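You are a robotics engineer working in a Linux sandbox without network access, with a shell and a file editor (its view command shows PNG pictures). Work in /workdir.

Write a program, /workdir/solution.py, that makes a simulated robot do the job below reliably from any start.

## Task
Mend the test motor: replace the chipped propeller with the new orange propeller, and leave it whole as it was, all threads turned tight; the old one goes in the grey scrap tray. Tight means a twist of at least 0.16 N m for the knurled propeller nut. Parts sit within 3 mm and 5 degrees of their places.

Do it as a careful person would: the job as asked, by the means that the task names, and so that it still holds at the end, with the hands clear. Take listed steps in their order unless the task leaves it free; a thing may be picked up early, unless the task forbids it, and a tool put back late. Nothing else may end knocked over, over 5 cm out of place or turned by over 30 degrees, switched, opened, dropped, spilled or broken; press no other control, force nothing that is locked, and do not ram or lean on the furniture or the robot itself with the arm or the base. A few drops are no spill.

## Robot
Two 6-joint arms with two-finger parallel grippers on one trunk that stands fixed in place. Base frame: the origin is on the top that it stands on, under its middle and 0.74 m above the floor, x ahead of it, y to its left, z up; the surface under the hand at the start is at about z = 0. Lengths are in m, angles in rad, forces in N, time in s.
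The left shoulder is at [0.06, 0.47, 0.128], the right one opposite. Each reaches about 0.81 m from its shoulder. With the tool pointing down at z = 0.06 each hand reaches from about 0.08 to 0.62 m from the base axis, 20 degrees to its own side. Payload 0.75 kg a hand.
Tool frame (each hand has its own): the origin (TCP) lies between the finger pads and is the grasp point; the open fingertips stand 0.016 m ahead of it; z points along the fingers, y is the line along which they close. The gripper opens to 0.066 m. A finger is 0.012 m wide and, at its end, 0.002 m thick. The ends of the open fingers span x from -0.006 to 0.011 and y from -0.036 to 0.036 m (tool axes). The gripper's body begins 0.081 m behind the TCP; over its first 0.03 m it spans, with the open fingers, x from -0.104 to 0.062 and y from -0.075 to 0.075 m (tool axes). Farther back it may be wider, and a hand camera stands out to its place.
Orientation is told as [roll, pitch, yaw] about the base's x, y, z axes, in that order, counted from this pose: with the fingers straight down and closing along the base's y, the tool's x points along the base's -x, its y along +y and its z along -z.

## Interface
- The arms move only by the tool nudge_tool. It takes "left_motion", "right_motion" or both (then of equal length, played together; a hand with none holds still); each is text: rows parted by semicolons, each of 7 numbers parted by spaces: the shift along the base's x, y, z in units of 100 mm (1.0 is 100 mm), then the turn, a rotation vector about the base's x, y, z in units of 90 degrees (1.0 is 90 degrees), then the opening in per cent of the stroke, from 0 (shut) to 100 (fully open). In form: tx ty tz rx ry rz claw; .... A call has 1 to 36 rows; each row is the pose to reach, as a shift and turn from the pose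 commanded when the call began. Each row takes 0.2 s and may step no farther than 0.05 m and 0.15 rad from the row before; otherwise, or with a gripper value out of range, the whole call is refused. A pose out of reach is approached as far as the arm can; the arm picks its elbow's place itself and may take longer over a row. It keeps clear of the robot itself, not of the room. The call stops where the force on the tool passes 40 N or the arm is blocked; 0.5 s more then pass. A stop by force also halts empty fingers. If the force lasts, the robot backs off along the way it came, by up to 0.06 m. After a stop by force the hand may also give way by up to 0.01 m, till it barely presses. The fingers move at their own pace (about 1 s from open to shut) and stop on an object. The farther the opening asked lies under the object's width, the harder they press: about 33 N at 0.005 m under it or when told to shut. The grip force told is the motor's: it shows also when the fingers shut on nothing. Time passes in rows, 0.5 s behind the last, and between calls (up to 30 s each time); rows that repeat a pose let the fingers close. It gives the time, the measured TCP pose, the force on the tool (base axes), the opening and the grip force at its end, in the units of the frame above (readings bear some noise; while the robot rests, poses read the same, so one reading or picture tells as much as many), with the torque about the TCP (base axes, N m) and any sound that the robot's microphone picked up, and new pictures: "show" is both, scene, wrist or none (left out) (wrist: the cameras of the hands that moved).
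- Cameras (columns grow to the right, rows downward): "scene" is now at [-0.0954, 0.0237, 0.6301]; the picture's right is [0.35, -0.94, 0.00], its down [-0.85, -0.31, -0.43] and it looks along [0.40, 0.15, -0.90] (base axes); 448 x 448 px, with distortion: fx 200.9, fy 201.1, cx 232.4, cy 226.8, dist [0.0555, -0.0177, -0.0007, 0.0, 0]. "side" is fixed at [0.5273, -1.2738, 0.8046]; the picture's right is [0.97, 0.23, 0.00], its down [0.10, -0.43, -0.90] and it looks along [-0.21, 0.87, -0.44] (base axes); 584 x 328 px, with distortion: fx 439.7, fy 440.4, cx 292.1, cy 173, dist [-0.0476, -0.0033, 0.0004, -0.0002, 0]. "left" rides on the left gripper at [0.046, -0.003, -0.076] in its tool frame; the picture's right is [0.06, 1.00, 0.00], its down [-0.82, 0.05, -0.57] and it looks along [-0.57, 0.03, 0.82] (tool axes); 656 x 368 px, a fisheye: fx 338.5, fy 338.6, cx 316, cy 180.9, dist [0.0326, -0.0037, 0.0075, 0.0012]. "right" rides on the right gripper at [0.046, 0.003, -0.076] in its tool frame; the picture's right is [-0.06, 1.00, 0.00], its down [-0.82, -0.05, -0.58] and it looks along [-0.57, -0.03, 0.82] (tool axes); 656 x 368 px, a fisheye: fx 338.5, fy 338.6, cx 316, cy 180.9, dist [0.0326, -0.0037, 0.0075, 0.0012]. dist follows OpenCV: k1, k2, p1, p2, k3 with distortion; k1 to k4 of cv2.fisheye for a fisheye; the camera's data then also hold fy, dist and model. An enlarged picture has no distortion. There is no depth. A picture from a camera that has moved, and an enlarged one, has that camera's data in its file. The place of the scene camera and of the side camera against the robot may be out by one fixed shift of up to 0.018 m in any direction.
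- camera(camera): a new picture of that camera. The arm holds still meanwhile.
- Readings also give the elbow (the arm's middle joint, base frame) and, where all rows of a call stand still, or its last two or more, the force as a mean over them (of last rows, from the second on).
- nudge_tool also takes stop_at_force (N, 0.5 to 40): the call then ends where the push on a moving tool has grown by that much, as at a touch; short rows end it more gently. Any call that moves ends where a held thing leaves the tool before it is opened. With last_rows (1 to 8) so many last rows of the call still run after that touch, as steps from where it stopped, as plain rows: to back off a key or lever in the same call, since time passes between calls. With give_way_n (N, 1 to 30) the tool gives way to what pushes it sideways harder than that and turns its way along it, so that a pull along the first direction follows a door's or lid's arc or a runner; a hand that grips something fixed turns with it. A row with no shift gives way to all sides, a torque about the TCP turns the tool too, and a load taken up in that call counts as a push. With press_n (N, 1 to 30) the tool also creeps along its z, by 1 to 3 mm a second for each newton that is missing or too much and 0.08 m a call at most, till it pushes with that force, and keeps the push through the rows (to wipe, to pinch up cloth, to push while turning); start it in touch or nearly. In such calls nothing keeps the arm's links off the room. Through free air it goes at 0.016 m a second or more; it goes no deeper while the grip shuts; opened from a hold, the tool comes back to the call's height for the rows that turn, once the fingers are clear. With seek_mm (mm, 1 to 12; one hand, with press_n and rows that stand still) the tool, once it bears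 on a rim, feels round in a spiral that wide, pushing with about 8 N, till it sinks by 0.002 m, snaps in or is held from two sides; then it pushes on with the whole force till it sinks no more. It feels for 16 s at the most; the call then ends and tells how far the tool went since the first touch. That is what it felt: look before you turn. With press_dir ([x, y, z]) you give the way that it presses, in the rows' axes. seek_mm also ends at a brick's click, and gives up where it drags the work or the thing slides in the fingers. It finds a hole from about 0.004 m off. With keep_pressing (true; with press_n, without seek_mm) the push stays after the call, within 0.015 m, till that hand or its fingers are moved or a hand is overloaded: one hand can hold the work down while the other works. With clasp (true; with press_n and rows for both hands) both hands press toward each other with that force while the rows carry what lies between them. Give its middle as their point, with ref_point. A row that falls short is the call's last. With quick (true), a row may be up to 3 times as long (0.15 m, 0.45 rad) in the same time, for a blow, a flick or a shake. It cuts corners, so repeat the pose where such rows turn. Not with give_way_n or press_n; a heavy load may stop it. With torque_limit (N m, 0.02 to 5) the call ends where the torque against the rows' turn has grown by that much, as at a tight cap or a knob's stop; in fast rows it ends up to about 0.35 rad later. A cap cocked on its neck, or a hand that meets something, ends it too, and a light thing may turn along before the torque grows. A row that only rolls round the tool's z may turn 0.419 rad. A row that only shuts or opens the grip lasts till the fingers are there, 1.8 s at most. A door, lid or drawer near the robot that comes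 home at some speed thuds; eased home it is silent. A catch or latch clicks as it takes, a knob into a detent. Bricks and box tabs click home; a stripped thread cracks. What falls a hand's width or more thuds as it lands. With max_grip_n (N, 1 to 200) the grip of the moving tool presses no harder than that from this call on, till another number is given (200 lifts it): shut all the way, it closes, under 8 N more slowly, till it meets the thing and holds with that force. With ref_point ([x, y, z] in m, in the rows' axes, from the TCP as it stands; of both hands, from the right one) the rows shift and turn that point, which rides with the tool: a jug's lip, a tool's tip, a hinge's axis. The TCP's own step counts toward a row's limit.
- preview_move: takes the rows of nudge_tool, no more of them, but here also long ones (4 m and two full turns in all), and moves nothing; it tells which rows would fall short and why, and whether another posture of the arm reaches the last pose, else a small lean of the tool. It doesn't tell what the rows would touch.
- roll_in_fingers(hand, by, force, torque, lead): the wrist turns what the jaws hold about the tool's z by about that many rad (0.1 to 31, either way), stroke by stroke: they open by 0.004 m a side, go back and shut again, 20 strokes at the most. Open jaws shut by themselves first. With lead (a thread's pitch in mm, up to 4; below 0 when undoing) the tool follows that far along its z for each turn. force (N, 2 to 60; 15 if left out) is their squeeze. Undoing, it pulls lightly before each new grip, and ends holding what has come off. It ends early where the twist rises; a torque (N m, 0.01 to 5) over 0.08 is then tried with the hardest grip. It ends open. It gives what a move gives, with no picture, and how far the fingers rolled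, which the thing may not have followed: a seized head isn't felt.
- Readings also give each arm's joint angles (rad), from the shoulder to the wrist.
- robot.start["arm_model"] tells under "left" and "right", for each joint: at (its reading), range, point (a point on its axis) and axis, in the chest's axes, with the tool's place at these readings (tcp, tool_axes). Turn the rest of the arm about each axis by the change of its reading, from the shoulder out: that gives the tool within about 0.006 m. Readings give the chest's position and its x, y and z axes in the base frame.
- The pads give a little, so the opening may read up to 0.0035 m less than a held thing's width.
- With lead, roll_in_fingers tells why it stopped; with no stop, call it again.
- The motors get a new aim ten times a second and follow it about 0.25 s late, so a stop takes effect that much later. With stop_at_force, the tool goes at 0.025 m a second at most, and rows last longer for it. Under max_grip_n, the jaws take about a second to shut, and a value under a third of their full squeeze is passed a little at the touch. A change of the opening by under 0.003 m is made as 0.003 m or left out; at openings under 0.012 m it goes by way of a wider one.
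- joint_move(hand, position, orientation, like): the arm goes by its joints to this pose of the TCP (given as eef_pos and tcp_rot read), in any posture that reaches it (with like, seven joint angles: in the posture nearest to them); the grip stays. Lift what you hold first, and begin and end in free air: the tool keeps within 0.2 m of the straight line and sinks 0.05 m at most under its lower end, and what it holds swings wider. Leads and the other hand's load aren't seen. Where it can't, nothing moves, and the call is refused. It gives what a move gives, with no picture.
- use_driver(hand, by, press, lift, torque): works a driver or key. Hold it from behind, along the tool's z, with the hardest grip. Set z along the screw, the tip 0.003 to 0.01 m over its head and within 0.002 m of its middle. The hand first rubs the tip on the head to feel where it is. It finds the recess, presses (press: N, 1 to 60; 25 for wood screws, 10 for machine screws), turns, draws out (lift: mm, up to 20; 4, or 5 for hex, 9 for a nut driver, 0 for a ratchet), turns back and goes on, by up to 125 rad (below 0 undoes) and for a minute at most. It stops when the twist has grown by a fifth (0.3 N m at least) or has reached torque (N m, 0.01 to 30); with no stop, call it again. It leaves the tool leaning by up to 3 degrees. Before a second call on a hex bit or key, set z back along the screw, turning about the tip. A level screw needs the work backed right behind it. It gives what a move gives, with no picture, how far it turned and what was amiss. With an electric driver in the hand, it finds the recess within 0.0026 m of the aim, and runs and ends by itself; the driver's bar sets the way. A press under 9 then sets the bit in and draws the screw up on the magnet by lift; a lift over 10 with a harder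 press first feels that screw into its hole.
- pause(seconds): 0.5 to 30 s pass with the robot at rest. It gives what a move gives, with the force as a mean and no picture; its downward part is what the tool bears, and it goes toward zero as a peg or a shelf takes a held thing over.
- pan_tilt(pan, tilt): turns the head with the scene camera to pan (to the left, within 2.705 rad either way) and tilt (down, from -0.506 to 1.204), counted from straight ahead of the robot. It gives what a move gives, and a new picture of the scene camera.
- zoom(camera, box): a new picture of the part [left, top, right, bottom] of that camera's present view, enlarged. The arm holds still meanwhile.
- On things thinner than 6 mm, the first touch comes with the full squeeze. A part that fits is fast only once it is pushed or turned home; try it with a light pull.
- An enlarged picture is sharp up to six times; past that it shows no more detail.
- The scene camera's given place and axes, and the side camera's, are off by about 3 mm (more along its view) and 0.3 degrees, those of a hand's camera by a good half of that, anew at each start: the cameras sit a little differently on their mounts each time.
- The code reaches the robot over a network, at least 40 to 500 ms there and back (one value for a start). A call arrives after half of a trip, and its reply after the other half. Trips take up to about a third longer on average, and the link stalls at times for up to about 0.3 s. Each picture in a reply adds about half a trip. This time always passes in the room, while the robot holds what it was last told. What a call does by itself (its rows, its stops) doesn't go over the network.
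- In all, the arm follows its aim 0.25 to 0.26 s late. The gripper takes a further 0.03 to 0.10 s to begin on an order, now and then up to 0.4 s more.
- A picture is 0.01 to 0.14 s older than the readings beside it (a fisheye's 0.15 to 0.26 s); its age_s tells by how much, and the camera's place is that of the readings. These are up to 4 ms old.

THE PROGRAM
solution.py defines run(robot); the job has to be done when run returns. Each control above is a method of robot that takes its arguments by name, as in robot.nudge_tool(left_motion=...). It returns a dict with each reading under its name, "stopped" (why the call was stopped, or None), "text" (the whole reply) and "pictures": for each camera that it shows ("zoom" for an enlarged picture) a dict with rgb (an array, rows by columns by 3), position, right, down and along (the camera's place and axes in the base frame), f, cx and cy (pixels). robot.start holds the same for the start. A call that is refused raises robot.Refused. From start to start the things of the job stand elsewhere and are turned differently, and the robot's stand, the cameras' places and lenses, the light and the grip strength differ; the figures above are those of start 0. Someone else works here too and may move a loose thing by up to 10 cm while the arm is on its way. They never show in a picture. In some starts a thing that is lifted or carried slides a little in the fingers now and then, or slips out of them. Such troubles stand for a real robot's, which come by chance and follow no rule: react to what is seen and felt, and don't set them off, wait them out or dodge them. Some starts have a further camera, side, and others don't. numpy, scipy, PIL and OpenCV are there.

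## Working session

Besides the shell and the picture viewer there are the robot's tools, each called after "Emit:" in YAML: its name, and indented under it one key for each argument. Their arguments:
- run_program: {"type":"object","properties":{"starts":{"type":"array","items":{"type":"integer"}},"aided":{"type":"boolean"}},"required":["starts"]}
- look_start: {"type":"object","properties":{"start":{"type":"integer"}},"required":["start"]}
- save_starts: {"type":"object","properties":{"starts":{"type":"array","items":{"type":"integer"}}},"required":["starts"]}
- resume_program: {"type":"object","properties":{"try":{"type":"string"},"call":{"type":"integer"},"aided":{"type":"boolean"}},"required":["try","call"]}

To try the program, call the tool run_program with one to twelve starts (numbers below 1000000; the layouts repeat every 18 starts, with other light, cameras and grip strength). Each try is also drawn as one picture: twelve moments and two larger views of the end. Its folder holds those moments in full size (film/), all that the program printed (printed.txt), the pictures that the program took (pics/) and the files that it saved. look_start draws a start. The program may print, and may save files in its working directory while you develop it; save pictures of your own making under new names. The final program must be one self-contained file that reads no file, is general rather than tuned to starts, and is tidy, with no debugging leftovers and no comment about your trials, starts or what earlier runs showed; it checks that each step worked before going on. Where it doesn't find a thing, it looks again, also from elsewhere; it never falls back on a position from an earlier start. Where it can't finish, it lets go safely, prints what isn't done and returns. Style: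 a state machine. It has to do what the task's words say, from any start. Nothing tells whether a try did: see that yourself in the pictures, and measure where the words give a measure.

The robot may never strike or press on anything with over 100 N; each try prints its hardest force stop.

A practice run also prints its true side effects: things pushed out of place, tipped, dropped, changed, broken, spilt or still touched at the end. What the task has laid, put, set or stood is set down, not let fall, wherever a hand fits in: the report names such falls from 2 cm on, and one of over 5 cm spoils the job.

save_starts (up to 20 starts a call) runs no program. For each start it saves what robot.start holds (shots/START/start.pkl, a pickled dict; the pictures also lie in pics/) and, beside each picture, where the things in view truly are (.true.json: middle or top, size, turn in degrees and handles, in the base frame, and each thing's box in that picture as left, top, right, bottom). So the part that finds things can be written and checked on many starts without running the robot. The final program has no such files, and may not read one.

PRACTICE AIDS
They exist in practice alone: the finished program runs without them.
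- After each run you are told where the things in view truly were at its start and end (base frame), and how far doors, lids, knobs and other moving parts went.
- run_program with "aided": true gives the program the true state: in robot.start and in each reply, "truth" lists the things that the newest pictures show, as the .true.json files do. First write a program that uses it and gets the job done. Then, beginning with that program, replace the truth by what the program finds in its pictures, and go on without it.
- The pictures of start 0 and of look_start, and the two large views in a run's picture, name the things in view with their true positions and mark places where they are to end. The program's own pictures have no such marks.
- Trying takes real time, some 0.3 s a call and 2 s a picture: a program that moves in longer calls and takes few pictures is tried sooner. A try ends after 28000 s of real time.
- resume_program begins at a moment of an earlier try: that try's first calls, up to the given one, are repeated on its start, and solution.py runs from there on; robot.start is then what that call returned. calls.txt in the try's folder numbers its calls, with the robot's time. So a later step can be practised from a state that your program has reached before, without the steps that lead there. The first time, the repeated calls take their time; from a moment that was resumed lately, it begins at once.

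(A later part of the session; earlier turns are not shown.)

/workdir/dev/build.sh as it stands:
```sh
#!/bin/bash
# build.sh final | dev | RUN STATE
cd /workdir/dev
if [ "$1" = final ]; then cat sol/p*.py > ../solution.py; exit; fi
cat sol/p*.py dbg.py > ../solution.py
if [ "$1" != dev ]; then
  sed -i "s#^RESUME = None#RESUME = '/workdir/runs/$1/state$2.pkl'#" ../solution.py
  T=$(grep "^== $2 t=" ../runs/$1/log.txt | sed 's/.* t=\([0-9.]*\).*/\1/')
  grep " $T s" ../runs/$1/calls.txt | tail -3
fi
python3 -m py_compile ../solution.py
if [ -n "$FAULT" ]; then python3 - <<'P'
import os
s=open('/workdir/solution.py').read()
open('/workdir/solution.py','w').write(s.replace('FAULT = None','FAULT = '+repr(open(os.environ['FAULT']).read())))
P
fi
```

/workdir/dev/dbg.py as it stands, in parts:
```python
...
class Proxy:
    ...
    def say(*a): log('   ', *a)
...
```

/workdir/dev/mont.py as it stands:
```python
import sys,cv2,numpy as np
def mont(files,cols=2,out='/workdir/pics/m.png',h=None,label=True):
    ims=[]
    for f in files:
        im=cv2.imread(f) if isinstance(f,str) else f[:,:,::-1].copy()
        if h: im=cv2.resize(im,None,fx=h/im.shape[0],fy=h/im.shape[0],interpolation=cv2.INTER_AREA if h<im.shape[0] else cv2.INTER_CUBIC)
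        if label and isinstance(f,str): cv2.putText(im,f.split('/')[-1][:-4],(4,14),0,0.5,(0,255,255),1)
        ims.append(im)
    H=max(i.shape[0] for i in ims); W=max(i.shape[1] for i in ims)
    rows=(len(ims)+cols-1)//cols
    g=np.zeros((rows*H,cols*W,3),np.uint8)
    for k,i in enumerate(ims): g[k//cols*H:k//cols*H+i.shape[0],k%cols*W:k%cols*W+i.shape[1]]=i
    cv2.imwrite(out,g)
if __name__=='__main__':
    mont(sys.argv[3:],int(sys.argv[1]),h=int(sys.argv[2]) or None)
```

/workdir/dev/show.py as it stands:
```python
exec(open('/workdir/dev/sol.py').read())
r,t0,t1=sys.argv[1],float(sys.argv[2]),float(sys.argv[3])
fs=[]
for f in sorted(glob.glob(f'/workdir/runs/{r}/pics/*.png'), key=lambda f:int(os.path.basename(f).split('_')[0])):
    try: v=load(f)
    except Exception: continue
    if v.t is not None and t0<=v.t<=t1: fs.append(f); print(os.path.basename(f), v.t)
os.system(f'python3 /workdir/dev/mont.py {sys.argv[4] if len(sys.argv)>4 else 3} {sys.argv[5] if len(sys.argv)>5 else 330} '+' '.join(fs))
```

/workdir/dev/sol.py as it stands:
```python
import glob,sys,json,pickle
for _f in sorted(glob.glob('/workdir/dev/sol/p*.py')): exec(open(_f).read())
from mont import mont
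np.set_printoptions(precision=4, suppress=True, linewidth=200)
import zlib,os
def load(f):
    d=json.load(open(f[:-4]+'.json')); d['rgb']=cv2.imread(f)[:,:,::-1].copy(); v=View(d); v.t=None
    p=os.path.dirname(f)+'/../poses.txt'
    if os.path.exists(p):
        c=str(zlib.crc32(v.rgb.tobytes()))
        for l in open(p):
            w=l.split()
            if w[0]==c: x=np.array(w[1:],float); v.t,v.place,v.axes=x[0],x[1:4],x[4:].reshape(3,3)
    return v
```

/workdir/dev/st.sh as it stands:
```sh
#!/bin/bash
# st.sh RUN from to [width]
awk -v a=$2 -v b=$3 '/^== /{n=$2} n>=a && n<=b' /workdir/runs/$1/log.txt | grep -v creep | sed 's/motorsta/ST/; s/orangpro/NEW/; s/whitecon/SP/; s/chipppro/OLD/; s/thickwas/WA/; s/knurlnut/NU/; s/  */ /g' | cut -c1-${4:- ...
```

Emit:
resume_program:
  try: "048_start123"
  call: 377
  aided: true

```text
start 123: the program ran to its end; ended at 801 s after 132 calls; force stops 0; side effects: ms nut is still touched; picture: runs/050_start123/film.png
truly, at the start (base frame, m): motor test stand middle [0.382, 0.099, 0.061], turned -67.0 degrees; orange propeller middle [0.33, 0.285, 0.006], turned 151.0 degrees; white spinner cone middle [0.382, 0.099, 0.115], turned -67.0 degrees; chipped propeller middle [0.379, 0.108, 0.083], turned -67.0 degrees; scrap top [0.263, -0.123, 0.004], turned -76.0 degrees; grey scrap tray middle [0.263, -0.123, 0.011], turned -76.0 degrees; yellow supply lead middle [0.316, -0.251, 0.003]; leaflet middle [0.618, 0.097, 0.133], turned -86.0 degrees; yellow plug middle [0.355, -0.29, 0.006], turned -90.0 degrees; white plug middle [0.374, -0.343, 0.006], turned -90.0 degrees; white lead middle [0.279, -0.395, 0.002]
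truly, at the end (base frame, m): motor test stand middle [0.382, 0.098, 0.061], turned -67.0 degrees; orange propeller middle [0.383, 0.099, 0.083], turned -67.0 degrees; thick washer middle [0.383, 0.098, 0.093], turned -50.0 degrees; knurled propeller nut middle [0.243, 0.137, 0.173], turned 20.0 degrees; white spinner cone middle [0.274, 0.218, 0.024], turned 164.0 degrees; chipped propeller middle [0.275, -0.123, 0.01], turned -163.0 degrees; scrap top [0.263, -0.123, 0.004], turned -76.0 degrees; white lead middle [0.279, -0.395, 0.002]; white plug middle [0.374, -0.447, 0.006], turned -90.0 degrees; red plug middle [0.378, -0.493, 0.006], turned -90.0 degrees; white plug middle [0.374, -0.343, 0.006], turned -90.0 degrees; grey scrap tray middle [0.263, -0.123, 0.011], turned -76.0 degrees; yellow plug middle [0.355, -0.29, 0.006], turned -90.0 degrees; yellow supply lead middle [0.316, -0.251, 0.003]; leaflet middle [0.618, 0.097, 0.133], turned -86.0 degrees; purple hard-case pack middle [0.472, -0.625, 0.028], turned -90.0 degrees
```

```bash
cd /workdir/dev; ./st.sh 050_start123 1 9 240 | sed 's/\[ST.*\[NU/[NU/; s/\[ST.*\[WA/[WA/'; python3 show.py 050_start123 660 800 4 250 | tr '\n' ' '
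```

```text
== 1 t=602.9 PICK_UP nut 
 approach [290.8 65. 0. ] [194.8 0. ]
 look 618.8 True [16.3 -4.9 1.9] [-1. 0.3 4.3] tcp [304.2 69.6 148.9]
 find nut [290.9 65.2 14. ] d [0.1 0.2 0. ] 0.97
 approach [290.9 65.2 0. ] [194.8 0. ]
 look 623.6 True [16.1 -4.7 1.8] [-0.9 0.3 4.4] tcp [288.3 64.8 44.4]
 find nut [290.7 64.8 14. ] d [-0.2 -0.5 -0. ] 0.92
 sink 11.7
 settle 623.6 [-0.5 -0.8 0. ]
 slide 628.2 True [ 0.2 -0.3 -0.1] z 22.2 F [ 0.7 -2. 3.2]
 settle 629.2 [-0. 0.1 -0. ]
 grip 631.3 0.0 24.8 tcp [287.8 63.7 19.9] F [-0.1 -3.1 1. ]
== 2 t=634.6 TURN_OVER nut [NU [274. 68. 171.] -164 180]
 tipspot [271. 125. 0.] 338
 approach [271. 125. 0.] [286.5 -0. ]
 look 645.5 True [15.3 -5.4 1.5] [-1. 0.4 4.5] tcp [271.8 122.6 93.5]
 look 649.2 True [15.5 -5.6 1.3] [-1. 0.3 4.6] tcp [272.3 122.4 42.5]
 find nut [271.7 125.8 36.7] d [0.3 0.4 0.1] 0.86
 tilt [-0. -0. 0.1] -0.6
 hold True [3.3 0.4 5.8] 14.6
 slide 652.8 True [ 0.1 -0.3 0.4] z 25.4 F [ 0.8 -1.2 3.8]
 slide 654.9 True [-0.4 -0.4 0.5] z 19.8 F [-0.4 2. 2.4]
 grip 656.4 42.0 42.1 tcp [271.8 121.6 19.5] F [-2.1 1.3 -0.4]
 look 669.1 True [14.2 -2.9 -0.1] [-2.7 2. 3.2] tcp [161.7 173. 148.4]
 look 674.4 True [14.4 -2.3 0.1] [-2.9 1.7 3.5] tcp [260.3 129.6 41.2]
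 find nut [271.2 124.8 14. ] d [-0.2 -0.7 0. ] 0.98
 sink 0.1
 settle 674.4 [-1.1 0.1 0. ]
 slide 679.0 True [-0.1 0.4 -0.3] z 18.9 F [ 0.3 -2.1 3.1]
 settle 680.0 [-0.6 0.3 -0.9]
 grip 681.7 0.0 24.4 tcp [259.8 129.5 17.3] F [0.3 0.1 0.4]
 swing 698.1 tips [271.2 124.7 24.5] aim [271. 125. 25.] pitch 50 F [ 0.4 -1.2 3.2] NU (698.1, array([251., 131., 22.]), 93)
 slide 717.7 False [-1. 0.9 -8.6] z 28.2 F [ 0.1 -2.8 13.3]
 grip 719.1 38.0 38.4 tcp [261.1 127.9 28. ] F [0.2 2.7 2.5]
 swing 719.1 tips [271.7 123.4 14.5] aim [271. 125. 0.] pitch 50 F [0.2 2.7 2.5] NU (719.1, array([252., 131., 13.]), 90)
 swing 731.4 tips [269.8 124.4 16.3] aim [271. 125. 17.] pitch 0 F [-5.2 8. -0.4] NU (731.4, array([252., 131., 13.]), 90)
 look 733.2 True [15.2 -6.1 1.3] [-1.1 0.2 4.6] tcp [273.6 119. 35. ]
 settle 735.2 [0.5 0.3 1.2]
 slide 736.3 True [0.4 0.1 0.2] z 27.9 F [ 0.4 -2. 4.7]
 settle 739.4 [-0.5 0.3 -0.8]
 grip 741.0 0.0 24.2 tcp [273.8 123.9 26.6] F [-1. 1.5 1.4]
 swing 753.2 tips [270.1 124.5 24. ] aim [271. 125. 25.] pitch 50 F [ 1.7 -1. 3.2] NU (753.2, array([247., 135., 22.]), 41)
 slide 769.5 False [-0.9 0.5 -9.2] z 28.7 F [-2.6 1.3 13.4]
 grip 770.9 38.0 38.4 tcp [261.1 130.1 27.4] F [-0.2 -1.7 -1.5]
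 swing 770.9 tips [271.6 125.9 13.9] aim [271. 125. 0.] pitch 50 F [-0.2 -1.7 -1.5] NU (770.9, array([243., 137., 7.]), 0)
== 3 t=776.1 PICK_UP nut [NU [243. 137. 7.] 21 0]
 grip 777.6 48.0 48.3 tcp [189.2 161. 186. ] F [-1.4 -3.9 -0.3]
 approach [271. 125. 0.] [286.5 0. ]
 look 785.6 True [15.4 -5.3 1.3] [-1.1 0.4 4.4] tcp [267. 140.6 148.8]
 find nut [260. 132.5 14. ] d [-11. 7.5 0. ] 0.97
 approach [260. 132.5 0. ] [286.5 0. ]
 look 790.4 True [15.4 -5.5 1.4] [-1. 0.3 4.6] tcp [260.9 129. 44. ]
 find nut [260.7 131.7 14. ] d [ 0.7 -0.8 0. ] 0.93
 sink 0.2
 settle 790.4 [ 0.7 -0.2 0. ]
 slide 795.0 True [ 0.2 -0.3 0.2] z 21.9 F [ 0. -0.5 3.2]
 settle 796.0 [-0.1 0.2 0.2]
 grip 797.7 0.0 24.8 tcp [261.4 128.9 19.4] F [-2.1 2.6 0.1]
== 4 t=800.9 PUT_ON nut [NU [243. 137. 172.] 20 0]
464_left.png 669.1 467_left.png 674.4 468_zoom.png 674.4 512_left.png 733.2 551_left.png 785.6 554_left.png 790.4 555_zoom.png 790.4 
```

View /workdir/pics/m.png

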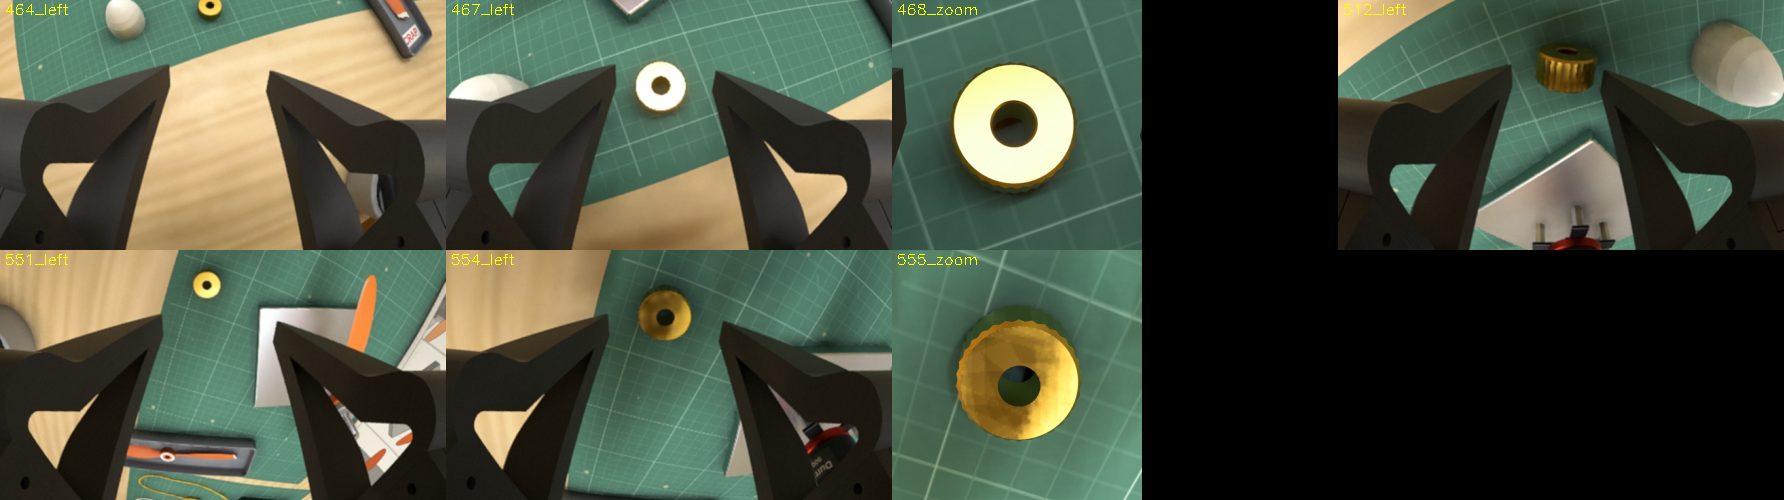

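```bash
cd /workdir/dev; cat > f_flip.py <<'E'
import random
rnd = random.Random(int(abs(P.start['left_eef_pos'][0]) * 1e6))
blind = rnd.random() < 0.4
say('BLIND', blind)
_to = job.take_off
done = []
def take_off(part):
    _to(part)
    if part is job.nut and not done:
        done.append(1); job.nut_upside_down = True
job.take_off = take_off
_li = job.lift
def lift(part, *a):
    _li(part, *a)
    if blind: job.nut_upside_down = False
job.lift = lift
E
FAULT=/workdir/dev/f_flip.py ./build.sh dev
```

```text
(no output)
```

Emit:
run_program:
  starts: [131,132,133,134,135,136,137,138,139,140,141,142]
  aided: true

```text
start 131: the program ran to its end; ended at 1076 s after 890 calls; force stops 0; side effects: none; picture: runs/051_start131/film.png
truly, at the start (base frame, m): motor test stand middle [0.388, 0.048, 0.061], turned -82.0 degrees; orange propeller middle [0.255, 0.214, 0.006], turned 178.0 degrees; white spinner cone middle [0.388, 0.048, 0.115], turned -82.0 degrees; chipped propeller middle [0.386, 0.058, 0.083], turned -82.0 degrees; scrap top [0.194, -0.119, 0.004], turned -84.0 degrees; grey scrap tray middle [0.194, -0.119, 0.011], turned -84.0 degrees; yellow supply lead middle [0.266, -0.251, 0.003]; leaflet middle [0.597, 0.072, 0.133], turned -92.0 degrees; yellow plug middle [0.305, -0.29, 0.006], turned -90.0 degrees; white plug middle [0.324, -0.343, 0.006], turned -90.0 degrees; white lead middle [0.229, -0.395, 0.002]
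truly, at the end (base frame, m): motor test stand middle [0.385, 0.049, 0.061], turned -83.0 degrees; orange propeller middle [0.385, 0.05, 0.083], turned -84.0 degrees; white spinner cone middle [0.385, 0.049, 0.115], turned -83.0 degrees; chipped propeller middle [0.205, -0.123, 0.01], turned -173.0 degrees; scrap top [0.194, -0.119, 0.004], turned -84.0 degrees; white plug middle [0.324, -0.447, 0.006], turned -90.0 degrees; white lead middle [0.229, -0.395, 0.002]; red plug middle [0.328, -0.493, 0.006], turned -90.0 degrees; white plug middle [0.324, -0.343, 0.006], turned -90.0 degrees; yellow plug middle [0.305, -0.29, 0.006], turned -90.0 degrees; yellow supply lead middle [0.266, -0.251, 0.003]; purple hard-case pack middle [0.422, -0.625, 0.028], turned -90.0 degrees; grey scrap tray middle [0.194, -0.119, 0.011], turned -84.0 degrees
UNSCREW (nut): the turn was stopped
SCREW_ON (nut): it has not caught the thread
The motor is mended.

start 132: the program ran to its end; ended at 867 s after 760 calls; force stops 0; side effects: none; picture: runs/051_start132/film.png
truly, at the start (base frame, m): motor test stand middle [0.289, 0.057, 0.061], turned -107.0 degrees; orange propeller middle [0.254, 0.212, 0.006], turned 178.0 degrees; white spinner cone middle [0.289, 0.057, 0.115], turned -107.0 degrees; chipped propeller middle [0.292, 0.067, 0.083], turned -107.0 degrees; scrap top [0.272, -0.092, 0.004], turned -94.0 degrees; grey scrap tray middle [0.272, -0.092, 0.011], turned -94.0 degrees; leaflet middle [0.629, 0.174, 0.133], turned -85.0 degrees; yellow supply lead middle [0.316, -0.251, 0.003]; yellow plug middle [0.355, -0.29, 0.006], turned -90.0 degrees; white plug middle [0.374, -0.343, 0.006], turned -90.0 degrees; white lead middle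 [0.279, -0.395, 0.002]
truly, at the end (base frame, m): motor test stand middle [0.289, 0.058, 0.061], turned -108.0 degrees; orange propeller middle [0.289, 0.058, 0.083], turned -108.0 degrees; white spinner cone middle [0.289, 0.058, 0.115], turned -117.0 degrees; chipped propeller middle [0.269, -0.092, 0.01], turned 177.0 degrees; scrap top [0.27, -0.09, 0.004], turned -94.0 degrees; white lead middle [0.279, -0.395, 0.002]; white plug middle [0.374, -0.447, 0.006], turned -90.0 degrees; red plug middle [0.378, -0.493, 0.006], turned -90.0 degrees; white plug middle [0.374, -0.343, 0.006], turned -90.0 degrees; yellow plug middle [0.355, -0.29, 0.006], turned -90.0 degrees; yellow supply lead middle [0.316, -0.251, 0.003]; purple hard-case pack middle [0.472, -0.625, 0.028], turned -90.0 degrees; grey scrap tray middle [0.27, -0.09, 0.011], turned -94.0 degrees
The motor is mended.

start 133: the program ran to its end; ended at 1427 s after 829 calls; force stops 0; side effects: none; picture: runs/051_start133/film.png
truly, at the start (base frame, m): motor test stand middle [0.315, 0.147, 0.061], turned -25.0 degrees; orange propeller middle [0.296, 0.281, 0.006], turned -5.0 degrees; white spinner cone middle [0.315, 0.147, 0.115], turned -25.0 degrees; chipped propeller middle [0.306, 0.151, 0.083], turned -25.0 degrees; scrap top [0.202, -0.063, 0.004], turned -83.0 degrees; grey scrap tray middle [0.202, -0.063, 0.011], turned -83.0 degrees; yellow supply lead middle [0.266, -0.2, 0.003]; leaflet middle [0.561, 0.041, 0.133], turned -88.0 degrees; yellow plug middle [0.305, -0.24, 0.006], turned -90.0 degrees; white plug middle [0.325, -0.293, 0.006], turned -90.0 degrees; white lead middle [0.229, -0.345, 0.002]
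truly, at the end (base frame, m): motor test stand middle [0.315, 0.146, 0.061], turned -25.0 degrees; orange propeller middle [0.296, 0.281, 0.006], turned -5.0 degrees; thick washer middle [0.315, 0.146, 0.093], turned -25.0 degrees; knurled propeller nut middle [0.307, 0.372, 0.007], turned -103.0 degrees; white spinner cone middle [0.344, 0.351, 0.024], turned 81.0 degrees; chipped propeller middle [0.306, 0.151, 0.083], turned -25.0 degrees; scrap top [0.202, -0.063, 0.004], turned -83.0 degrees; red plug middle [0.328, -0.443, 0.006], turned -90.0 degrees; white plug middle [0.325, -0.397, 0.006], turned -90.0 degrees; white lead middle [0.229, -0.345, 0.002]; white plug middle [0.325, -0.293, 0.006], turned -90.0 degrees; purple hard-case pack middle [0.422, -0.575, 0.028], turned -90.0 degrees; yellow plug middle [0.305, -0.24, 0.006], turned -90.0 degrees; yellow supply lead middle [0.266, -0.2, 0.003]
TURN_OVER (nut): the fingers met something
TAKE_OFF (washer): the fingers met something
TAKE_OFF (washer): the fingers met something
TAKE_OFF (washer): the fingers met something
TAKE_OFF (washer): the fingers met something
TAKE_OFF (washer): the fingers met something
TAKE_OFF (washer): the fingers met something
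TAKE_OFF (washer): the fingers met something
TAKE_OFF (washer): the fingers met something
TAKE_OFF (washer): the fingers met something
TAKE_OFF (washer): the fingers met something
Not done: the new propeller is not on the motor; the nut is not on the motor; the spinner is not on the motor; the chipped propeller is not in the tray; the nut is not tight; the spinner has not snapped home.

start 134: the program ran to its end; ended at 956 s after 750 calls; force stops 0; side effects: none; picture: runs/051_start134/film.png
truly, at the start (base frame, m): motor test stand middle [0.369, 0.073, 0.061], turned -64.0 degrees; orange propeller middle [0.24, 0.244, 0.006], turned -21.0 degrees; white spinner cone middle [0.369, 0.073, 0.115], turned -64.0 degrees; chipped propeller middle [0.365, 0.082, 0.083], turned -64.0 degrees; scrap top [0.245, -0.111, 0.004], turned -83.0 degrees; grey scrap tray middle [0.245, -0.111, 0.011], turned -83.0 degrees; yellow supply lead middle [0.316, -0.251, 0.003]; yellow plug middle [0.355, -0.29, 0.006], turned -90.0 degrees; leaflet middle [0.632, 0.106, 0.133], turned -88.0 degrees; white plug middle [0.374, -0.343, 0.006], turned -90.0 degrees; white lead middle [0.279, -0.395, 0.002]
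truly, at the end (base frame, m): motor test stand middle [0.369, 0.073, 0.061], turned -65.0 degrees; orange propeller middle [0.369, 0.074, 0.083], turned 116.0 degrees; white spinner cone middle [0.369, 0.073, 0.115], turned -62.0 degrees; chipped propeller middle [0.256, -0.112, 0.01], turned -171.0 degrees; scrap top [0.245, -0.109, 0.004], turned -83.0 degrees; white lead middle [0.279, -0.395, 0.002]; white plug middle [0.374, -0.447, 0.006], turned -90.0 degrees; red plug middle [0.378, -0.493, 0.006], turned -90.0 degrees; white plug middle [0.374, -0.343, 0.006], turned -90.0 degrees; yellow plug middle [0.355, -0.29, 0.006], turned -90.0 degrees; yellow supply lead middle [0.316, -0.251, 0.003]; purple hard-case pack middle [0.472, -0.625, 0.028], turned -90.0 degrees; grey scrap tray middle [0.245, -0.109, 0.011], turned -83.0 degrees
The motor is mended.

start 135: the program ran to its end; ended at 1641 s after 1006 calls; force stops 0; side effects: none; picture: runs/051_start135/film.png
truly, at the start (base frame, m): motor test stand middle [0.444, 0.046, 0.061], turned -98.0 degrees; orange propeller middle [0.198, 0.113, 0.006], turned 167.0 degrees; white spinner cone middle [0.444, 0.046, 0.115], turned -98.0 degrees; chipped propeller middle [0.446, 0.056, 0.083], turned -98.0 degrees; scrap top [0.294, -0.122, 0.004], turned -88.0 degrees; grey scrap tray middle [0.294, -0.122, 0.011], turned -88.0 degrees; yellow supply lead middle [0.316, -0.251, 0.003]; yellow plug middle [0.355, -0.29, 0.006], turned -90.0 degrees; white plug middle [0.374, -0.343, 0.006], turned -90.0 degrees; white lead middle [0.279, -0.395, 0.002]; leaflet middle [0.653, 0.069, 0.133], turned -90.0 degrees; white plug middle [0.374, -0.447, 0.006], turned -90.0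 degrees; red plug middle [0.378, -0.493, 0.006], turned -90.0 degrees
truly, at the end (base frame, m): motor test stand middle [0.483, 0.002, 0.061], turned -95.0 degrees; orange propeller middle [0.483, 0.002, 0.083], turned -95.0 degrees; thick washer middle [0.483, 0.003, 0.093], turned 28.0 degrees; knurled propeller nut middle [0.483, 0.002, 0.112], turned 164.0 degrees; white spinner cone middle [0.473, 0.15, 0.024], turned -25.0 degrees; chipped propeller middle [0.307, -0.132, 0.01], turned -172.0 degrees; scrap top [0.292, -0.116, 0.004], turned -88.0 degrees; white lead middle [0.279, -0.395, 0.002]; white plug middle [0.374, -0.447, 0.006], turned -90.0 degrees; red plug middle [0.378, -0.493, 0.006], turned -90.0 degrees; white plug middle [0.374, -0.343, 0.006], turned -90.0 degrees; yellow plug middle [0.355, -0.29, 0.006], turned -90.0 degrees; yellow supply lead middle [0.316, -0.251, 0.003]; purple hard-case pack middle [0.472, -0.625, 0.028], turned -90.0 degrees; grey scrap tray middle [0.292, -0.116, 0.011], turned -88.0 degrees
UNSCREW (nut): the turn was stopped
UNSCREW (nut): the motor does not show where it was
UNSCREW (nut): the motor does not show where it was
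UNSCREW (nut): the motor does not show where it was
UNSCREW (nut): the turn was stopped
UNSCREW (nut): the turn was stopped
UNSCREW (nut): the turn was stopped
UNSCREW (nut): the motor does not show where it was
UNSCREW (nut): the turn was stopped
SCREW_ON (nut): it has not caught the thread
SCREW_ON (nut): the motor does not show where it was
SCREW_ON (nut): the motor does not show where it was
SURVEY: the motor is out of reach
SURVEY: the motor is out of reach
SURVEY: the motor is out of reach
SURVEY: the motor is out of reach
Not done: the spinner is not on the motor; the nut is not tight; the spinner has not snapped home.

start 136: the program ran to its end; ended at 1192 s after 783 calls; force stops 0; side effects: none; picture: runs/051_start136/film.png
truly, at the start (base frame, m): motor test stand middle [0.344, 0.117, 0.061], turned -66.0 degrees; orange propeller middle [0.254, 0.319, 0.006], turned -39.0 degrees; white spinner cone middle [0.344, 0.117, 0.115], turned -66.0 degrees; chipped propeller middle [0.34, 0.126, 0.083], turned -66.0 degrees; scrap top [0.23, -0.069, 0.004], turned -72.0 degrees; white plug middle [0.324, -0.447, 0.006], turned -90.0 degrees; red plug middle [0.328, -0.493, 0.006], turned -90.0 degrees; purple hard-case pack middle [0.422, -0.625, 0.028], turned -90.0 degrees; white plug middle [0.324, -0.343, 0.006], turned -90.0 degrees; white lead middle [0.229, -0.395, 0.002]; yellow plug middle [0.305, -0.29, 0.006], turned -90.0 degrees; yellow supply lead middle [0.266, -0.251, 0.003]; leaflet middle [0.566, 0.057, 0.133], turned -88.0 degrees
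truly, at the end (base frame, m): motor test stand middle [0.343, 0.117, 0.061], turned -66.0 degrees; orange propeller middle [0.343, 0.118, 0.083], turned 114.0 degrees; white spinner cone middle [0.343, 0.117, 0.115], turned -82.0 degrees; chipped propeller middle [0.241, -0.067, 0.01], turned -161.0 degrees; scrap top [0.23, -0.069, 0.004], turned -72.0 degrees; white plug middle [0.324, -0.447, 0.006], turned -90.0 degrees; red plug middle [0.328, -0.493, 0.006], turned -90.0 degrees; purple hard-case pack middle [0.422, -0.625, 0.028], turned -90.0 degrees; white plug middle [0.324, -0.343, 0.006], turned -90.0 degrees; white lead middle [0.229, -0.395, 0.002]; yellow plug middle [0.305, -0.29, 0.006], turned -90.0 degrees; yellow supply lead middle [0.266, -0.251, 0.003]
PICK_UP (washer): it is not where it was
The motor is mended.

start 137: the program ran to its end; ended at 1585 s after 1126 calls; force stops 0; side effects: none; picture: runs/051_start137/film.png
truly, at the start (base frame, m): motor test stand middle [0.344, 0.16, 0.061], turned -71.0 degrees; orange propeller middle [0.367, 0.332, 0.006], turned -1.0 degrees; white spinner cone middle [0.344, 0.16, 0.115], turned -71.0 degrees; chipped propeller middle [0.341, 0.169, 0.083], turned -71.0 degrees; scrap top [0.292, 0.012, 0.004], turned -91.0 degrees; purple hard-case pack middle [0.472, -0.525, 0.028], turned -90.0 degrees; red plug middle [0.378, -0.393, 0.006], turned -90.0 degrees; white plug middle [0.374, -0.347, 0.006], turned -90.0 degrees; white lead middle [0.279, -0.295, 0.002]; white plug middle [0.374, -0.243, 0.006], turned -90.0 degrees; yellow plug middle [0.355, -0.19, 0.006], turned -90.0 degrees; yellow supply lead middle [0.316, -0.151, 0.003]; green receiver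 battery middle [0.358, -0.85, 0.015], turned -6.0 degrees; leaflet middle [0.623, 0.198, 0.133], turned -91.0 degrees; orange receiver middle [0.258, -0.85, 0.009], turned -170.0 degrees
truly, at the end (base frame, m): motor test stand middle [0.344, 0.16, 0.061], turned -71.0 degrees; orange propeller middle [0.345, 0.161, 0.083], turned 109.0 degrees; thick washer middle [0.344, 0.16, 0.093], turned -147.0 degrees; knurled propeller nut middle [0.319, 0.277, 0.007], turned 128.0 degrees; white spinner cone middle [0.47, 0.259, 0.024], turned -88.0 degrees; chipped propeller middle [0.302, 0.01, 0.01], turned 179.0 degrees; scrap top [0.292, 0.012, 0.004], turned -91.0 degrees; purple hard-case pack middle [0.472, -0.525, 0.028], turned -90.0 degrees; red plug middle [0.378, -0.393, 0.006], turned -90.0 degrees; white plug middle [0.374, -0.347, 0.006], turned -90.0 degrees; white lead middle [0.279, -0.295, 0.002]; white plug middle [0.374, -0.243, 0.006], turned -90.0 degrees; yellow plug middle [0.355, -0.19, 0.006], turned -90.0 degrees; yellow supply lead middle [0.316, -0.151, 0.003]; green receiver battery middle [0.358, -0.85, 0.015], turned -6.0 degrees; orange receiver middle [0.258, -0.85, 0.009], turned -170.0 degrees
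PICK_UP (washer): it is not where it was
PUT_ON (washer): a move was stopped (stopped in row 9 (left hand): the held thing left the tool; the commanded pose is now the measured one)
PUT_ON (washer): it does not go onto the shaft
PUT_ON (nut): it does not go onto the shaft
PUT_ON (nut): a move was stopped (stopped in row 19 (left hand): the held thing left the tool; the commanded pose is now the measured one)
SEARCH (nut): it cannot be found
SEARCH (nut): it cannot be found
SEARCH (nut): it cannot be found
SEARCH (nut): it cannot be found
SEARCH (nut): it cannot be found
SEARCH (nut): it cannot be found
SEARCH (nut): it cannot be found
SEARCH (nut): it cannot be found
SEARCH (nut): it cannot be found
SEARCH (nut): it cannot be found
Not done: the nut is not on the motor; the spinner is not on the motor; the nut is not tight; the spinner has not snapped home.

start 138: the program ran to its end; ended at 1465 s after 899 calls; force stops 0; side effects: none; picture: runs/051_start138/film.png
truly, at the start (base frame, m): motor test stand middle [0.375, 0.141, 0.061], turned -92.0 degrees; orange propeller middle [0.365, 0.355, 0.006], turned -48.0 degrees; white spinner cone middle [0.375, 0.141, 0.115], turned -92.0 degrees; chipped propeller middle [0.375, 0.151, 0.083], turned -92.0 degrees; scrap top [0.229, -0.085, 0.004], turned -66.0 degrees; grey scrap tray middle [0.229, -0.085, 0.011], turned -66.0 degrees; yellow supply lead middle [0.316, -0.251, 0.003]; yellow plug middle [0.355, -0.29, 0.006], turned -90.0 degrees; leaflet middle [0.629, 0.012, 0.133], turned -86.0 degrees; white plug middle [0.374, -0.343, 0.006], turned -90.0 degrees
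truly, at the end (base frame, m): motor test stand middle [0.37, 0.145, 0.061], turned -92.0 degrees; orange propeller middle [0.37, 0.145, 0.083], turned 89.0 degrees; white spinner cone middle [0.37, 0.145, 0.115], turned -116.0 degrees; chipped propeller middle [0.239, -0.084, 0.01], turned -155.0 degrees; scrap top [0.229, -0.085, 0.004], turned -66.0 degrees; white lead middle [0.279, -0.395, 0.002]; white plug middle [0.374, -0.447, 0.006], turned -90.0 degrees; red plug middle [0.378, -0.493, 0.006], turned -90.0 degrees; white plug middle [0.374, -0.343, 0.006], turned -90.0 degrees; yellow plug middle [0.355, -0.29, 0.006], turned -90.0 degrees; yellow supply lead middle [0.316, -0.251, 0.003]; purple hard-case pack middle [0.472, -0.625, 0.028], turned -90.0 degrees; grey scrap tray middle [0.229, -0.085, 0.011], turned -66.0 degrees
TURN_OVER (nut): it is not where it was
SCREW_ON (nut): it has not caught the thread
The motor is mended.

start 139: the program ran to its end; ended at 882 s after 570 calls; force stops 0; side effects: none; picture: runs/051_start139/film.png
truly, at the start (base frame, m): motor test stand middle [0.326, 0.129, 0.061], turned -97.0 degrees; orange propeller middle [0.274, 0.304, 0.006], turned 30.0 degrees; white spinner cone middle [0.326, 0.129, 0.115], turned -97.0 degrees; chipped propeller middle [0.327, 0.139, 0.083], turned -97.0 degrees; scrap top [0.277, -0.07, 0.004], turned -73.0 degrees; grey scrap tray middle [0.277, -0.07, 0.011], turned -73.0 degrees; yellow supply lead middle [0.316, -0.251, 0.003]; yellow plug middle [0.355, -0.29, 0.006], turned -90.0 degrees; leaflet middle [0.618, 0.117, 0.133], turned -87.0 degrees; white plug middle [0.374, -0.343, 0.006], turned -90.0 degrees; white lead middle [0.279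, -0.395, 0.002]
truly, at the end (base frame, m): motor test stand middle [0.325, 0.13, 0.061], turned -97.0 degrees; orange propeller middle [0.325, 0.131, 0.083], turned 82.0 degrees; white spinner cone middle [0.325, 0.13, 0.115], turned -95.0 degrees; chipped propeller middle [0.287, -0.067, 0.01], turned -162.0 degrees; scrap top [0.276, -0.068, 0.004], turned -73.0 degrees; white lead middle [0.279, -0.395, 0.002]; white plug middle [0.374, -0.447, 0.006], turned -90.0 degrees; red plug middle [0.378, -0.493, 0.006], turned -90.0 degrees; white plug middle [0.374, -0.343, 0.006], turned -90.0 degrees; yellow plug middle [0.355, -0.29, 0.006], turned -90.0 degrees; yellow supply lead middle [0.316, -0.251, 0.003]; purple hard-case pack middle [0.472, -0.625, 0.028], turned -90.0 degrees
TURN_OVER (nut): it is not where it was
The motor is mended.

start 140: the program ran to its end; ended at 959 s after 660 calls; force stops 1, the hardest at 45 N; side effects: none; picture: runs/051_start140/film.png
truly, at the start (base frame, m): motor test stand middle [0.411, 0.073, 0.061], turned -110.0 degrees; orange propeller middle [0.337, 0.238, 0.006], turned -176.0 degrees; white spinner cone middle [0.411, 0.073, 0.115], turned -110.0 degrees; chipped propeller middle [0.414, 0.082, 0.083], turned -110.0 degrees; scrap top [0.285, -0.098, 0.004], turned -77.0 degrees; grey scrap tray middle [0.285, -0.098, 0.011], turned -77.0 degrees; yellow supply lead middle [0.316, -0.25, 0.003]; yellow plug middle [0.355, -0.29, 0.006], turned -90.0 degrees; leaflet middle [0.624, -0.004, 0.133], turned -88.0 degrees; white plug middle [0.375, -0.343, 0.006], turned -90.0 degrees; white lead middle [0.279, -0.395, 0.002]
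truly, at the end (base frame, m): motor test stand middle [0.411, 0.073, 0.061], turned -110.0 degrees; orange propeller middle [0.411, 0.073, 0.083], turned -110.0 degrees; white spinner cone middle [0.411, 0.073, 0.115], turned -105.0 degrees; chipped propeller middle [0.276, -0.103, 0.01], turned 14.0 degrees; scrap top [0.285, -0.098, 0.004], turned -77.0 degrees; white lead middle [0.279, -0.395, 0.002]; white plug middle [0.375, -0.447, 0.006], turned -90.0 degrees; red plug middle [0.378, -0.493, 0.006], turned -90.0 degrees; white plug middle [0.375, -0.343, 0.006], turned -90.0 degrees; yellow plug middle [0.355, -0.29, 0.006], turned -90.0 degrees; yellow supply lead middle [0.316, -0.25, 0.003]; purple hard-case pack middle [0.472, -0.625, 0.028], turned -90.0 degrees; grey scrap tray middle [0.285, -0.098, 0.011], turned -77.0 degrees
TURN_OVER (nut): a move was stopped (stopped in row 1 (left hand): the force on the tool passed its limit at 45 N (the readings are from after the stop); the commanded pose is now the measured one)
The motor is mended.

start 141: the program ran to its end; ended at 1059 s after 766 calls; force stops 0; side effects: none; picture: runs/051_start141/film.png
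truly, at the start (base frame, m): motor test stand middle [0.382, 0.099, 0.061], turned -67.0 degrees; orange propeller middle [0.33, 0.285, 0.006], turned 151.0 degrees; white spinner cone middle [0.382, 0.099, 0.115], turned -67.0 degrees; chipped propeller middle [0.379, 0.108, 0.083], turned -67.0 degrees; scrap top [0.263, -0.123, 0.004], turned -76.0 degrees; grey scrap tray middle [0.263, -0.123, 0.011], turned -76.0 degrees; yellow supply lead middle [0.316, -0.25, 0.003]; yellow plug middle [0.355, -0.29, 0.006], turned -90.0 degrees; white plug middle [0.375, -0.343, 0.006], turned -90.0 degrees; leaflet middle [0.618, 0.097, 0.133], turned -86.0 degrees; white lead middle [0.279, -0.395, 0.002]
truly, at the end (base frame, m): motor test stand middle [0.382, 0.099, 0.061], turned -67.0 degrees; orange propeller middle [0.382, 0.099, 0.083], turned -67.0 degrees; white spinner cone middle [0.382, 0.099, 0.115], turned -67.0 degrees; chipped propeller middle [0.274, -0.123, 0.01], turned -163.0 degrees; scrap top [0.263, -0.123, 0.004], turned -76.0 degrees; white lead middle [0.279, -0.395, 0.002]; white plug middle [0.375, -0.447, 0.006], turned -90.0 degrees; red plug middle [0.378, -0.493, 0.006], turned -90.0 degrees; white plug middle [0.375, -0.343, 0.006], turned -90.0 degrees; yellow plug middle [0.355, -0.29, 0.006], turned -90.0 degrees; yellow supply lead middle [0.316, -0.25, 0.003]; purple hard-case pack middle [0.472, -0.625, 0.028], turned -90.0 degrees; grey scrap tray middle [0.263, -0.123, 0.011], turned -76.0 degrees
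PICK_UP (nut): it is not where it was
The motor is mended.

start 142: the program ran to its end; ended at 1021 s after 837 calls; force stops 0; side effects: none; picture: runs/051_start142/film.png
truly, at the start (base frame, m): motor test stand middle [0.348, 0.085, 0.061], turned -90.0 degrees; orange propeller middle [0.346, 0.27, 0.006], turned 148.0 degrees; white spinner cone middle [0.348, 0.085, 0.115], turned -90.0 degrees; chipped propeller middle [0.348, 0.095, 0.083], turned -90.0 degrees; scrap top [0.265, -0.099, 0.004], turned -92.0 degrees; grey scrap tray middle [0.265, -0.099, 0.011], turned -92.0 degrees; yellow supply lead middle [0.316, -0.25, 0.003]; yellow plug middle [0.355, -0.29, 0.006], turned -90.0 degrees; leaflet middle [0.612, 0.149, 0.133], turned -93.0 degrees; white plug middle [0.375, -0.343, 0.006], turned -90.0 degrees; white lead middle [0.279, -0.395, 0.002]
truly, at the end (base frame, m): motor test stand middle [0.347, 0.085, 0.061], turned -90.0 degrees; orange propeller middle [0.347, 0.085, 0.083], turned -90.0 degrees; white spinner cone middle [0.347, 0.085, 0.115], turned -61.0 degrees; chipped propeller middle [0.275, -0.103, 0.01], turned -180.0 degrees; scrap top [0.265, -0.099, 0.004], turned -92.0 degrees; white lead middle [0.279, -0.395, 0.002]; white plug middle [0.375, -0.447, 0.006], turned -90.0 degrees; red plug middle [0.378, -0.493, 0.006], turned -90.0 degrees; white plug middle [0.375, -0.343, 0.006], turned -90.0 degrees; yellow plug middle [0.355, -0.29, 0.006], turned -90.0 degrees; yellow supply lead middle [0.316, -0.25, 0.003]; purple hard-case pack middle [0.472, -0.625, 0.028], turned -90.0 degrees; grey scrap tray middle [0.265, -0.099, 0.011], turned -92.0 degrees
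SCREW_ON (nut): it has not caught the thread
PICK_UP (spinner): it is not where it was
The motor is mended.
```

```bash
cd /workdir/dev; ./st.sh 051_start135 4 5 200 | sed 's/\[NEW.*\[OLD[^]]*\]//' | head -110
```

```text
== 4 t=86.3 UNSCREW nut [ST [444. 46. 61.] -98 0]  -98 0] [WA [444. 46. 93.] -98 0]
 settle 90.5 [ 0.5 -0. -2.1]
 look 92.0 True [-35.8 -8.5 1.4] [-1.4 -1.3 -2.5] tcp [408.6 42.9 151.9]
 tip [410.7 41.3] d [-0.3 -0.8] 0.96
 slide 100.5 True [-0.3 0.2 -0.3] z 117.3 F [ 12.5 -14.2 3.7]
 look 101.9 True [-35.7 -8.5 1. ] [-1.5 -1.2 -2.5] tcp [411.4 41.5 116.9]
 tip [410.9 41.3] d [ 0.2 -0. ] 0.91
 onshaft 111.3 0.76
 settle 111.7 [-0.2 -0.5 -1.3]
 grip 113.5 0.0 24.5 tcp [411.5 41.5 119.1] F [-10.9 10.9 0.6]
 roll 117.2 2.85 2.832 T -0.04 tcp [411. 38.9 119. ] F [ 8.5 -10.1 3.1] 24.2
 grip 119.0 36.0 36.2 tcp [410.9 38.8 118.9] F [ 1.8 -2.8 0.2]
 roll 122.8 -2.85 -2.844 T 0.02 tcp [410.6 38.5 119.1] F [-1.9 -0.5 1. ] 36.2
 look 124.2 True [-35.7 -8.2 1. ] [-1.5 -1.2 -2.5] tcp [410.6 38.9 119.1]
 tip [411.7 40.1] d [ 0.8 -1.2] 0.78
 onshaft 112.5 0.72
 settle 127.0 [ 0.5 0.1 -0.5]
 grip 129.0 0.0 25.0 tcp [412.1 40.3 116.5] F [ 11. -10.5 7.5]
 roll 132.7 2.85 2.836 T -0.03 tcp [411. 40.4 116.6] F [-3.4 4.4 -0.2] 24.7
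 grip 134.3 36.0 35.5 tcp [410.8 40.4 118. ] F [-13.4 13.4 -5.3]
 roll 138.0 -2.85 -2.835 T -0.01 tcp [410.7 40.5 113.9] F [-0.4 1.6 -2. ] 35.5
 look 139.5 True [-35.5 -8.1 0.8] [-1.5 -1.2 -2.4] tcp [410.9 40.6 113.6]
 tip [411.9 39.8] d [ 0.2 -0.3] 0.8
 onshaft 113.5 0.72
 settle 144.6 [ 0.3 0.4 -0.9]
 grip 146.6 0.0 24.7 tcp [412.3 40. 117.6] F [ 13.3 -14.5 9.4]
 roll 150.4 2.85 2.841 T -0.09 tcp [411.3 40. 118.3] F [ 2.2 -3.2 0.5] 24.7
 grip 151.9 36.0 35.5 tcp [410.9 39.6 118.3] F [ 0.2 -0.6 -0.4]
 roll 155.8 -2.85 -2.844 T 0.01 tcp [411.5 39.6 118.9] F [ 1.4 -1.1 0. ] 35.5
 look 157.2 True [-35.7 -8.4 0.8] [-1.5 -1.2 -2.5] tcp [411.3 39.2 119.1]
 tip [412.3 39.4] d [ 0.3 -0.4] 0.8
 onshaft 114.7 0.72
 settle 159.9 [-0.5 -0.2 -0.6]
 grip 161.9 0.0 25.0 tcp [412.9 39.1 118.8] F [-12.7 12.6 -4.5]
 roll 166.1 2.85 2.846 T -0.07 tcp [411.9 38.7 118.4] F [-8.7 8.1 -0.3] 24.7
 grip 167.6 36.0 35.5 tcp [412.5 38.2 116.8] F [ 11. -10.6 5.1]
 roll 171.3 -2.85 -2.836 T 0.0 tcp [412.9 38. 120.4] F [ 9. -10.8 5. ] 35.5
 look 172.8 True [-35.8 -8.2 1.1] [-1.5 -1.2 -2.5] tcp [412.6 38.5 120.3]
 tip [412.9 38.4] d [ 0.6 -1. ] 0.81
 onshaft 115.9 0.73
 settle 175.5 [ 0.4 -0.3 -0.9]
 grip 177.4 0.0 24.7 tcp [413.1 38.8 123.8] F [-2.9 3. 1. ]
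 roll 181.1 2.85 2.834 T -0.02 tcp [412. 38.8 123.9] F [-3. 3. 2.6] 24.7
 grip 182.7 36.0 35.8 tcp [412.1 38.7 124. ] F [-4.1 4.2 -2.7]
 roll 186.5 -2.85 -2.842 T -0.01 tcp [412.7 38.1 127.8] F [ 0.6 -2.1 2.1] 35.8
 look 187.9 True [-35.4 -8.3 1.1] [-1.4 -1.2 -2.5] tcp [413.1 38. 127.5]
 tip [413.3 38.1] d [ 0.3 -0.2] 0.79
 onshaft 117.6 0.8
 settle 190.6 [ 0.1 0.1 -0.5]
 grip 192.6 0.0 24.7 tcp [414.2 38.3 125. ] F [ 3.7 -3.9 5.1]
 STOP 195.5 nudge_tool stopped in row 7 (left hand): the held thing left the tool; the commanded pose is now the measured one
 roll 195.5 2.85 -0.054 T -0.03 tcp [409.8 40.7 124.7] F [-4.8 5.8 0. ] 12.5
 grip 198.4 36.0 35.5 tcp [409.5 40.9 126.4] F [-7.3 7.5 -3.2]
 roll 200.7 -2.85 -2.825 T 0.13 tcp [430.8 57.2 129.8] F [15.6 -0.8 8.7] 34.1
!! UNSCREW (nut): the turn was stopped
== 5 t=203.8 UNSCREW nut [ST [451. 31. 61.] -97 0]  -96 0] [WA [451. 31. 93.] -96 0] [NU [451. 31. 111.] -92 0]
 grip 205.4 48.0 47.5 tcp [430.7 56.8 192. ] F [-7.8 8.5 -7.7]
 settle 208.7 [-1.2 0.7 0.7]
 look 210.1 True [-35.8 -8.3 1.4] [-1.4 -1.3 -2.5] tcp [411.6 38.7 149.8]
 tip [417. 33.2] d [ 3.7 -4.9] 0.35
!! UNSCREW (nut): the motor does not show where it was
```

```bash
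cd /workdir/dev; grep -B16 -A14 "the turn was stopped" ../runs/051_start131/log.txt | grep -v creep | sed 's/  */ /g; s/\[orang.*\[chipp[^]]*\]//' | cut -c1-200; echo; grep -h -B4 -A2 "STOP" ../runs/051_start135/log.txt | grep -v creep | sed 's/  */ /g' | cut -c1-130 | tail -32
```

```text
 tip [404. 43.2] d [-0. 0.1] 0.79
 onshaft 114.8 0.8
 settle 119.2 [ 0.4 -0.4 0.2]
 grip 120.9 0.0 25.3 tcp [404.6 44.7 118.6] F [-3.2 4.5 0.1]
 roll 124.3 2.85 2.838 T -0.01 tcp [405.1 44.8 119.8] F [ 2.6 -1.9 1.7] 25.3
 grip 125.5 36.0 36.3 tcp [405.1 44.7 120. ] F [-4.8 5.1 -1.9]
 roll 129.0 -2.85 -2.841 T 0.04 tcp [404.2 45.6 117.6] F [-4.1 5.4 -4.1] 36.3
 look 130.1 True [19.8 -2.1 -0.7] [ 2.8 -1.7 -0.4] tcp [404. 45.9 117.8]
 tip [404.1 43.2] d [0.1 0. ] 0.87
 onshaft 115.9 0.79
 settle 137.9 [-2.2 1.3 -2.2]
 grip 139.5 0.0 24.4 tcp [408.2 42.7 125.2] F [-4.2 4.9 0.3]
 STOP 142.3 nudge_tool stopped in row 7 (left hand): the held thing left the tool; the commanded pose is now the measured one
 roll 142.3 2.85 -0.221 T -0.02 tcp [417.8 50.2 129. ] F [ 6.2 -6. 3.8] 0.0
 grip 144.8 36.0 34.8 tcp [431. 62.6 131.3] F [ 4.9 5.4 -3.5]
 roll 147.0 -2.85 -2.844 T 0.09 tcp [418.6 51.8 132.5] F [-0.4 3.7 -0.5] 35.8
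!! UNSCREW (nut): the turn was stopped
== 5 t=149.6 UNSCREW nut [motorsta [387. 48. 61.] -82 0]  -82 0] [thickwas [388. 47. 93.] -82 0] [knurlnut [387. 48. 109.] 125 0]
 grip 150.8 48.0 48.0 tcp [417.4 51.4 183.5] F [ 3.3 -4.3 3. ]
 settle 153.1 [ 0.2 -0.2 -0.2]
 look 154.2 True [19.6 -2.4 -0.4] [ 2.8 -1.8 -0.2] tcp [401.5 45. 148.9]
 tip [403.8 42.6] d [-0.3 -0.6] 0.84
 slide 158.3 True [ 0.9 -0.4 1.8] z 120.6 F [ 9. -11.3 1. ]
 look 159.5 True [19.7 -2.4 -0.5] [ 2.8 -1.8 -0.4] tcp [403. 43.1 120.8]
 tip [403.8 42.8] d [0. 0.1] 0.85
 onshaft 115.8 0.75
 settle 161.1 [-0.2 0.7 0.6]
 grip 163.6 0.0 24.7 tcp [405.8 43.4 117.9] F [ 9.1 -10. 8.1]
 roll 167.0 2.85 2.839 T -0.02 tcp [405.3 43.3 118.9] F [-5.1 6.6 0.3] 24.7

--
 tip [444.8 0.8] d [-0. 0.] 0.98
 onshaft 119.0 0.92
 settle 551.2 [-0.3 -0.2 -0.2]
 grip 554.5 0.0 25.2 tcp [445.4 1.4 123. ] F [-3.7 5.1 0.6]
 STOP 556.5 nudge_tool stopped in row 5 (left hand): the held thing left the tool; the commanded pose is now the measured one
 roll 556.5 2.85 -1.479 T -0.05 tcp [458.7 14.7 121. ] F [ 3.5 -1.9 1.7] 1.9
 grip 559.3 36.0 36.0 tcp [458.2 14.8 116.5] F [ 12.1 -13.3 3.7]
--
 tip [443. 1.7] d [0.1 0.1] 0.95
 onshaft 118.7 0.87
 settle 1450.5 [-0.4 0.5 -1.4]
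 grip 1454.7 0.0 24.2 tcp [442.4 0.3 126.1] F [ 1.6 -1.6 -0.4]
 STOP 1456.8 nudge_tool stopped in row 5 (left hand): the held thing left the tool; the commanded pose is now the measured one
 roll 1456.8 -2.85 1.148 T -0.01 tcp [426.8 -11.7 125.3] F [-1.5 1.3 -0.9] 0.0
 grip 1459.7 36.0 36.0 tcp [426.2 -11.3 125.9] F [ 9.2 -11.1 3.9]
--
 tip [442.9 1.6] d [ 0.1 -0.1] 0.92
 onshaft 118.7 0.87
 settle 1511.0 [ 0. 0.3 -0.4]
 grip 1514.5 0.0 24.2 tcp [442.7 0.4 126.1] F [-1.1 1. 0.9]
 STOP 1516.9 nudge_tool stopped in row 4 (left hand): the held thing left the tool; the commanded pose is now the measured one
 roll 1516.9 -2.85 1.572 T -0.03 tcp [429.1 -10.5 123.8] F [ 9.3 -10.5 3.6] 0.2
 grip 1519.9 36.0 36.2 tcp [429.2 -10.7 124.3] F [-8.8 10.6 -6.3]
--
 tip [442.1 2.5] d [-0.9 0.9] 0.89
 onshaft 120.6 0.68
 settle 1530.9 [0.3 0.7 0.1]
 grip 1532.9 0.0 24.7 tcp [441.9 1.2 123. ] F [ 11.6 -13.1 4.5]
 STOP 1535.6 nudge_tool stopped in row 5 (left hand): the held thing left the tool; the commanded pose is now the measured one
 roll 1535.6 -2.85 1.102 T -0.04 tcp [429.2 -4.6 121.9] F [ 7.6 -10.6 5.5] 0.0
 grip 1538.6 36.0 36.0 tcp [428.9 -4.9 121.1] F [-7.3 8.6 -5. ]
```

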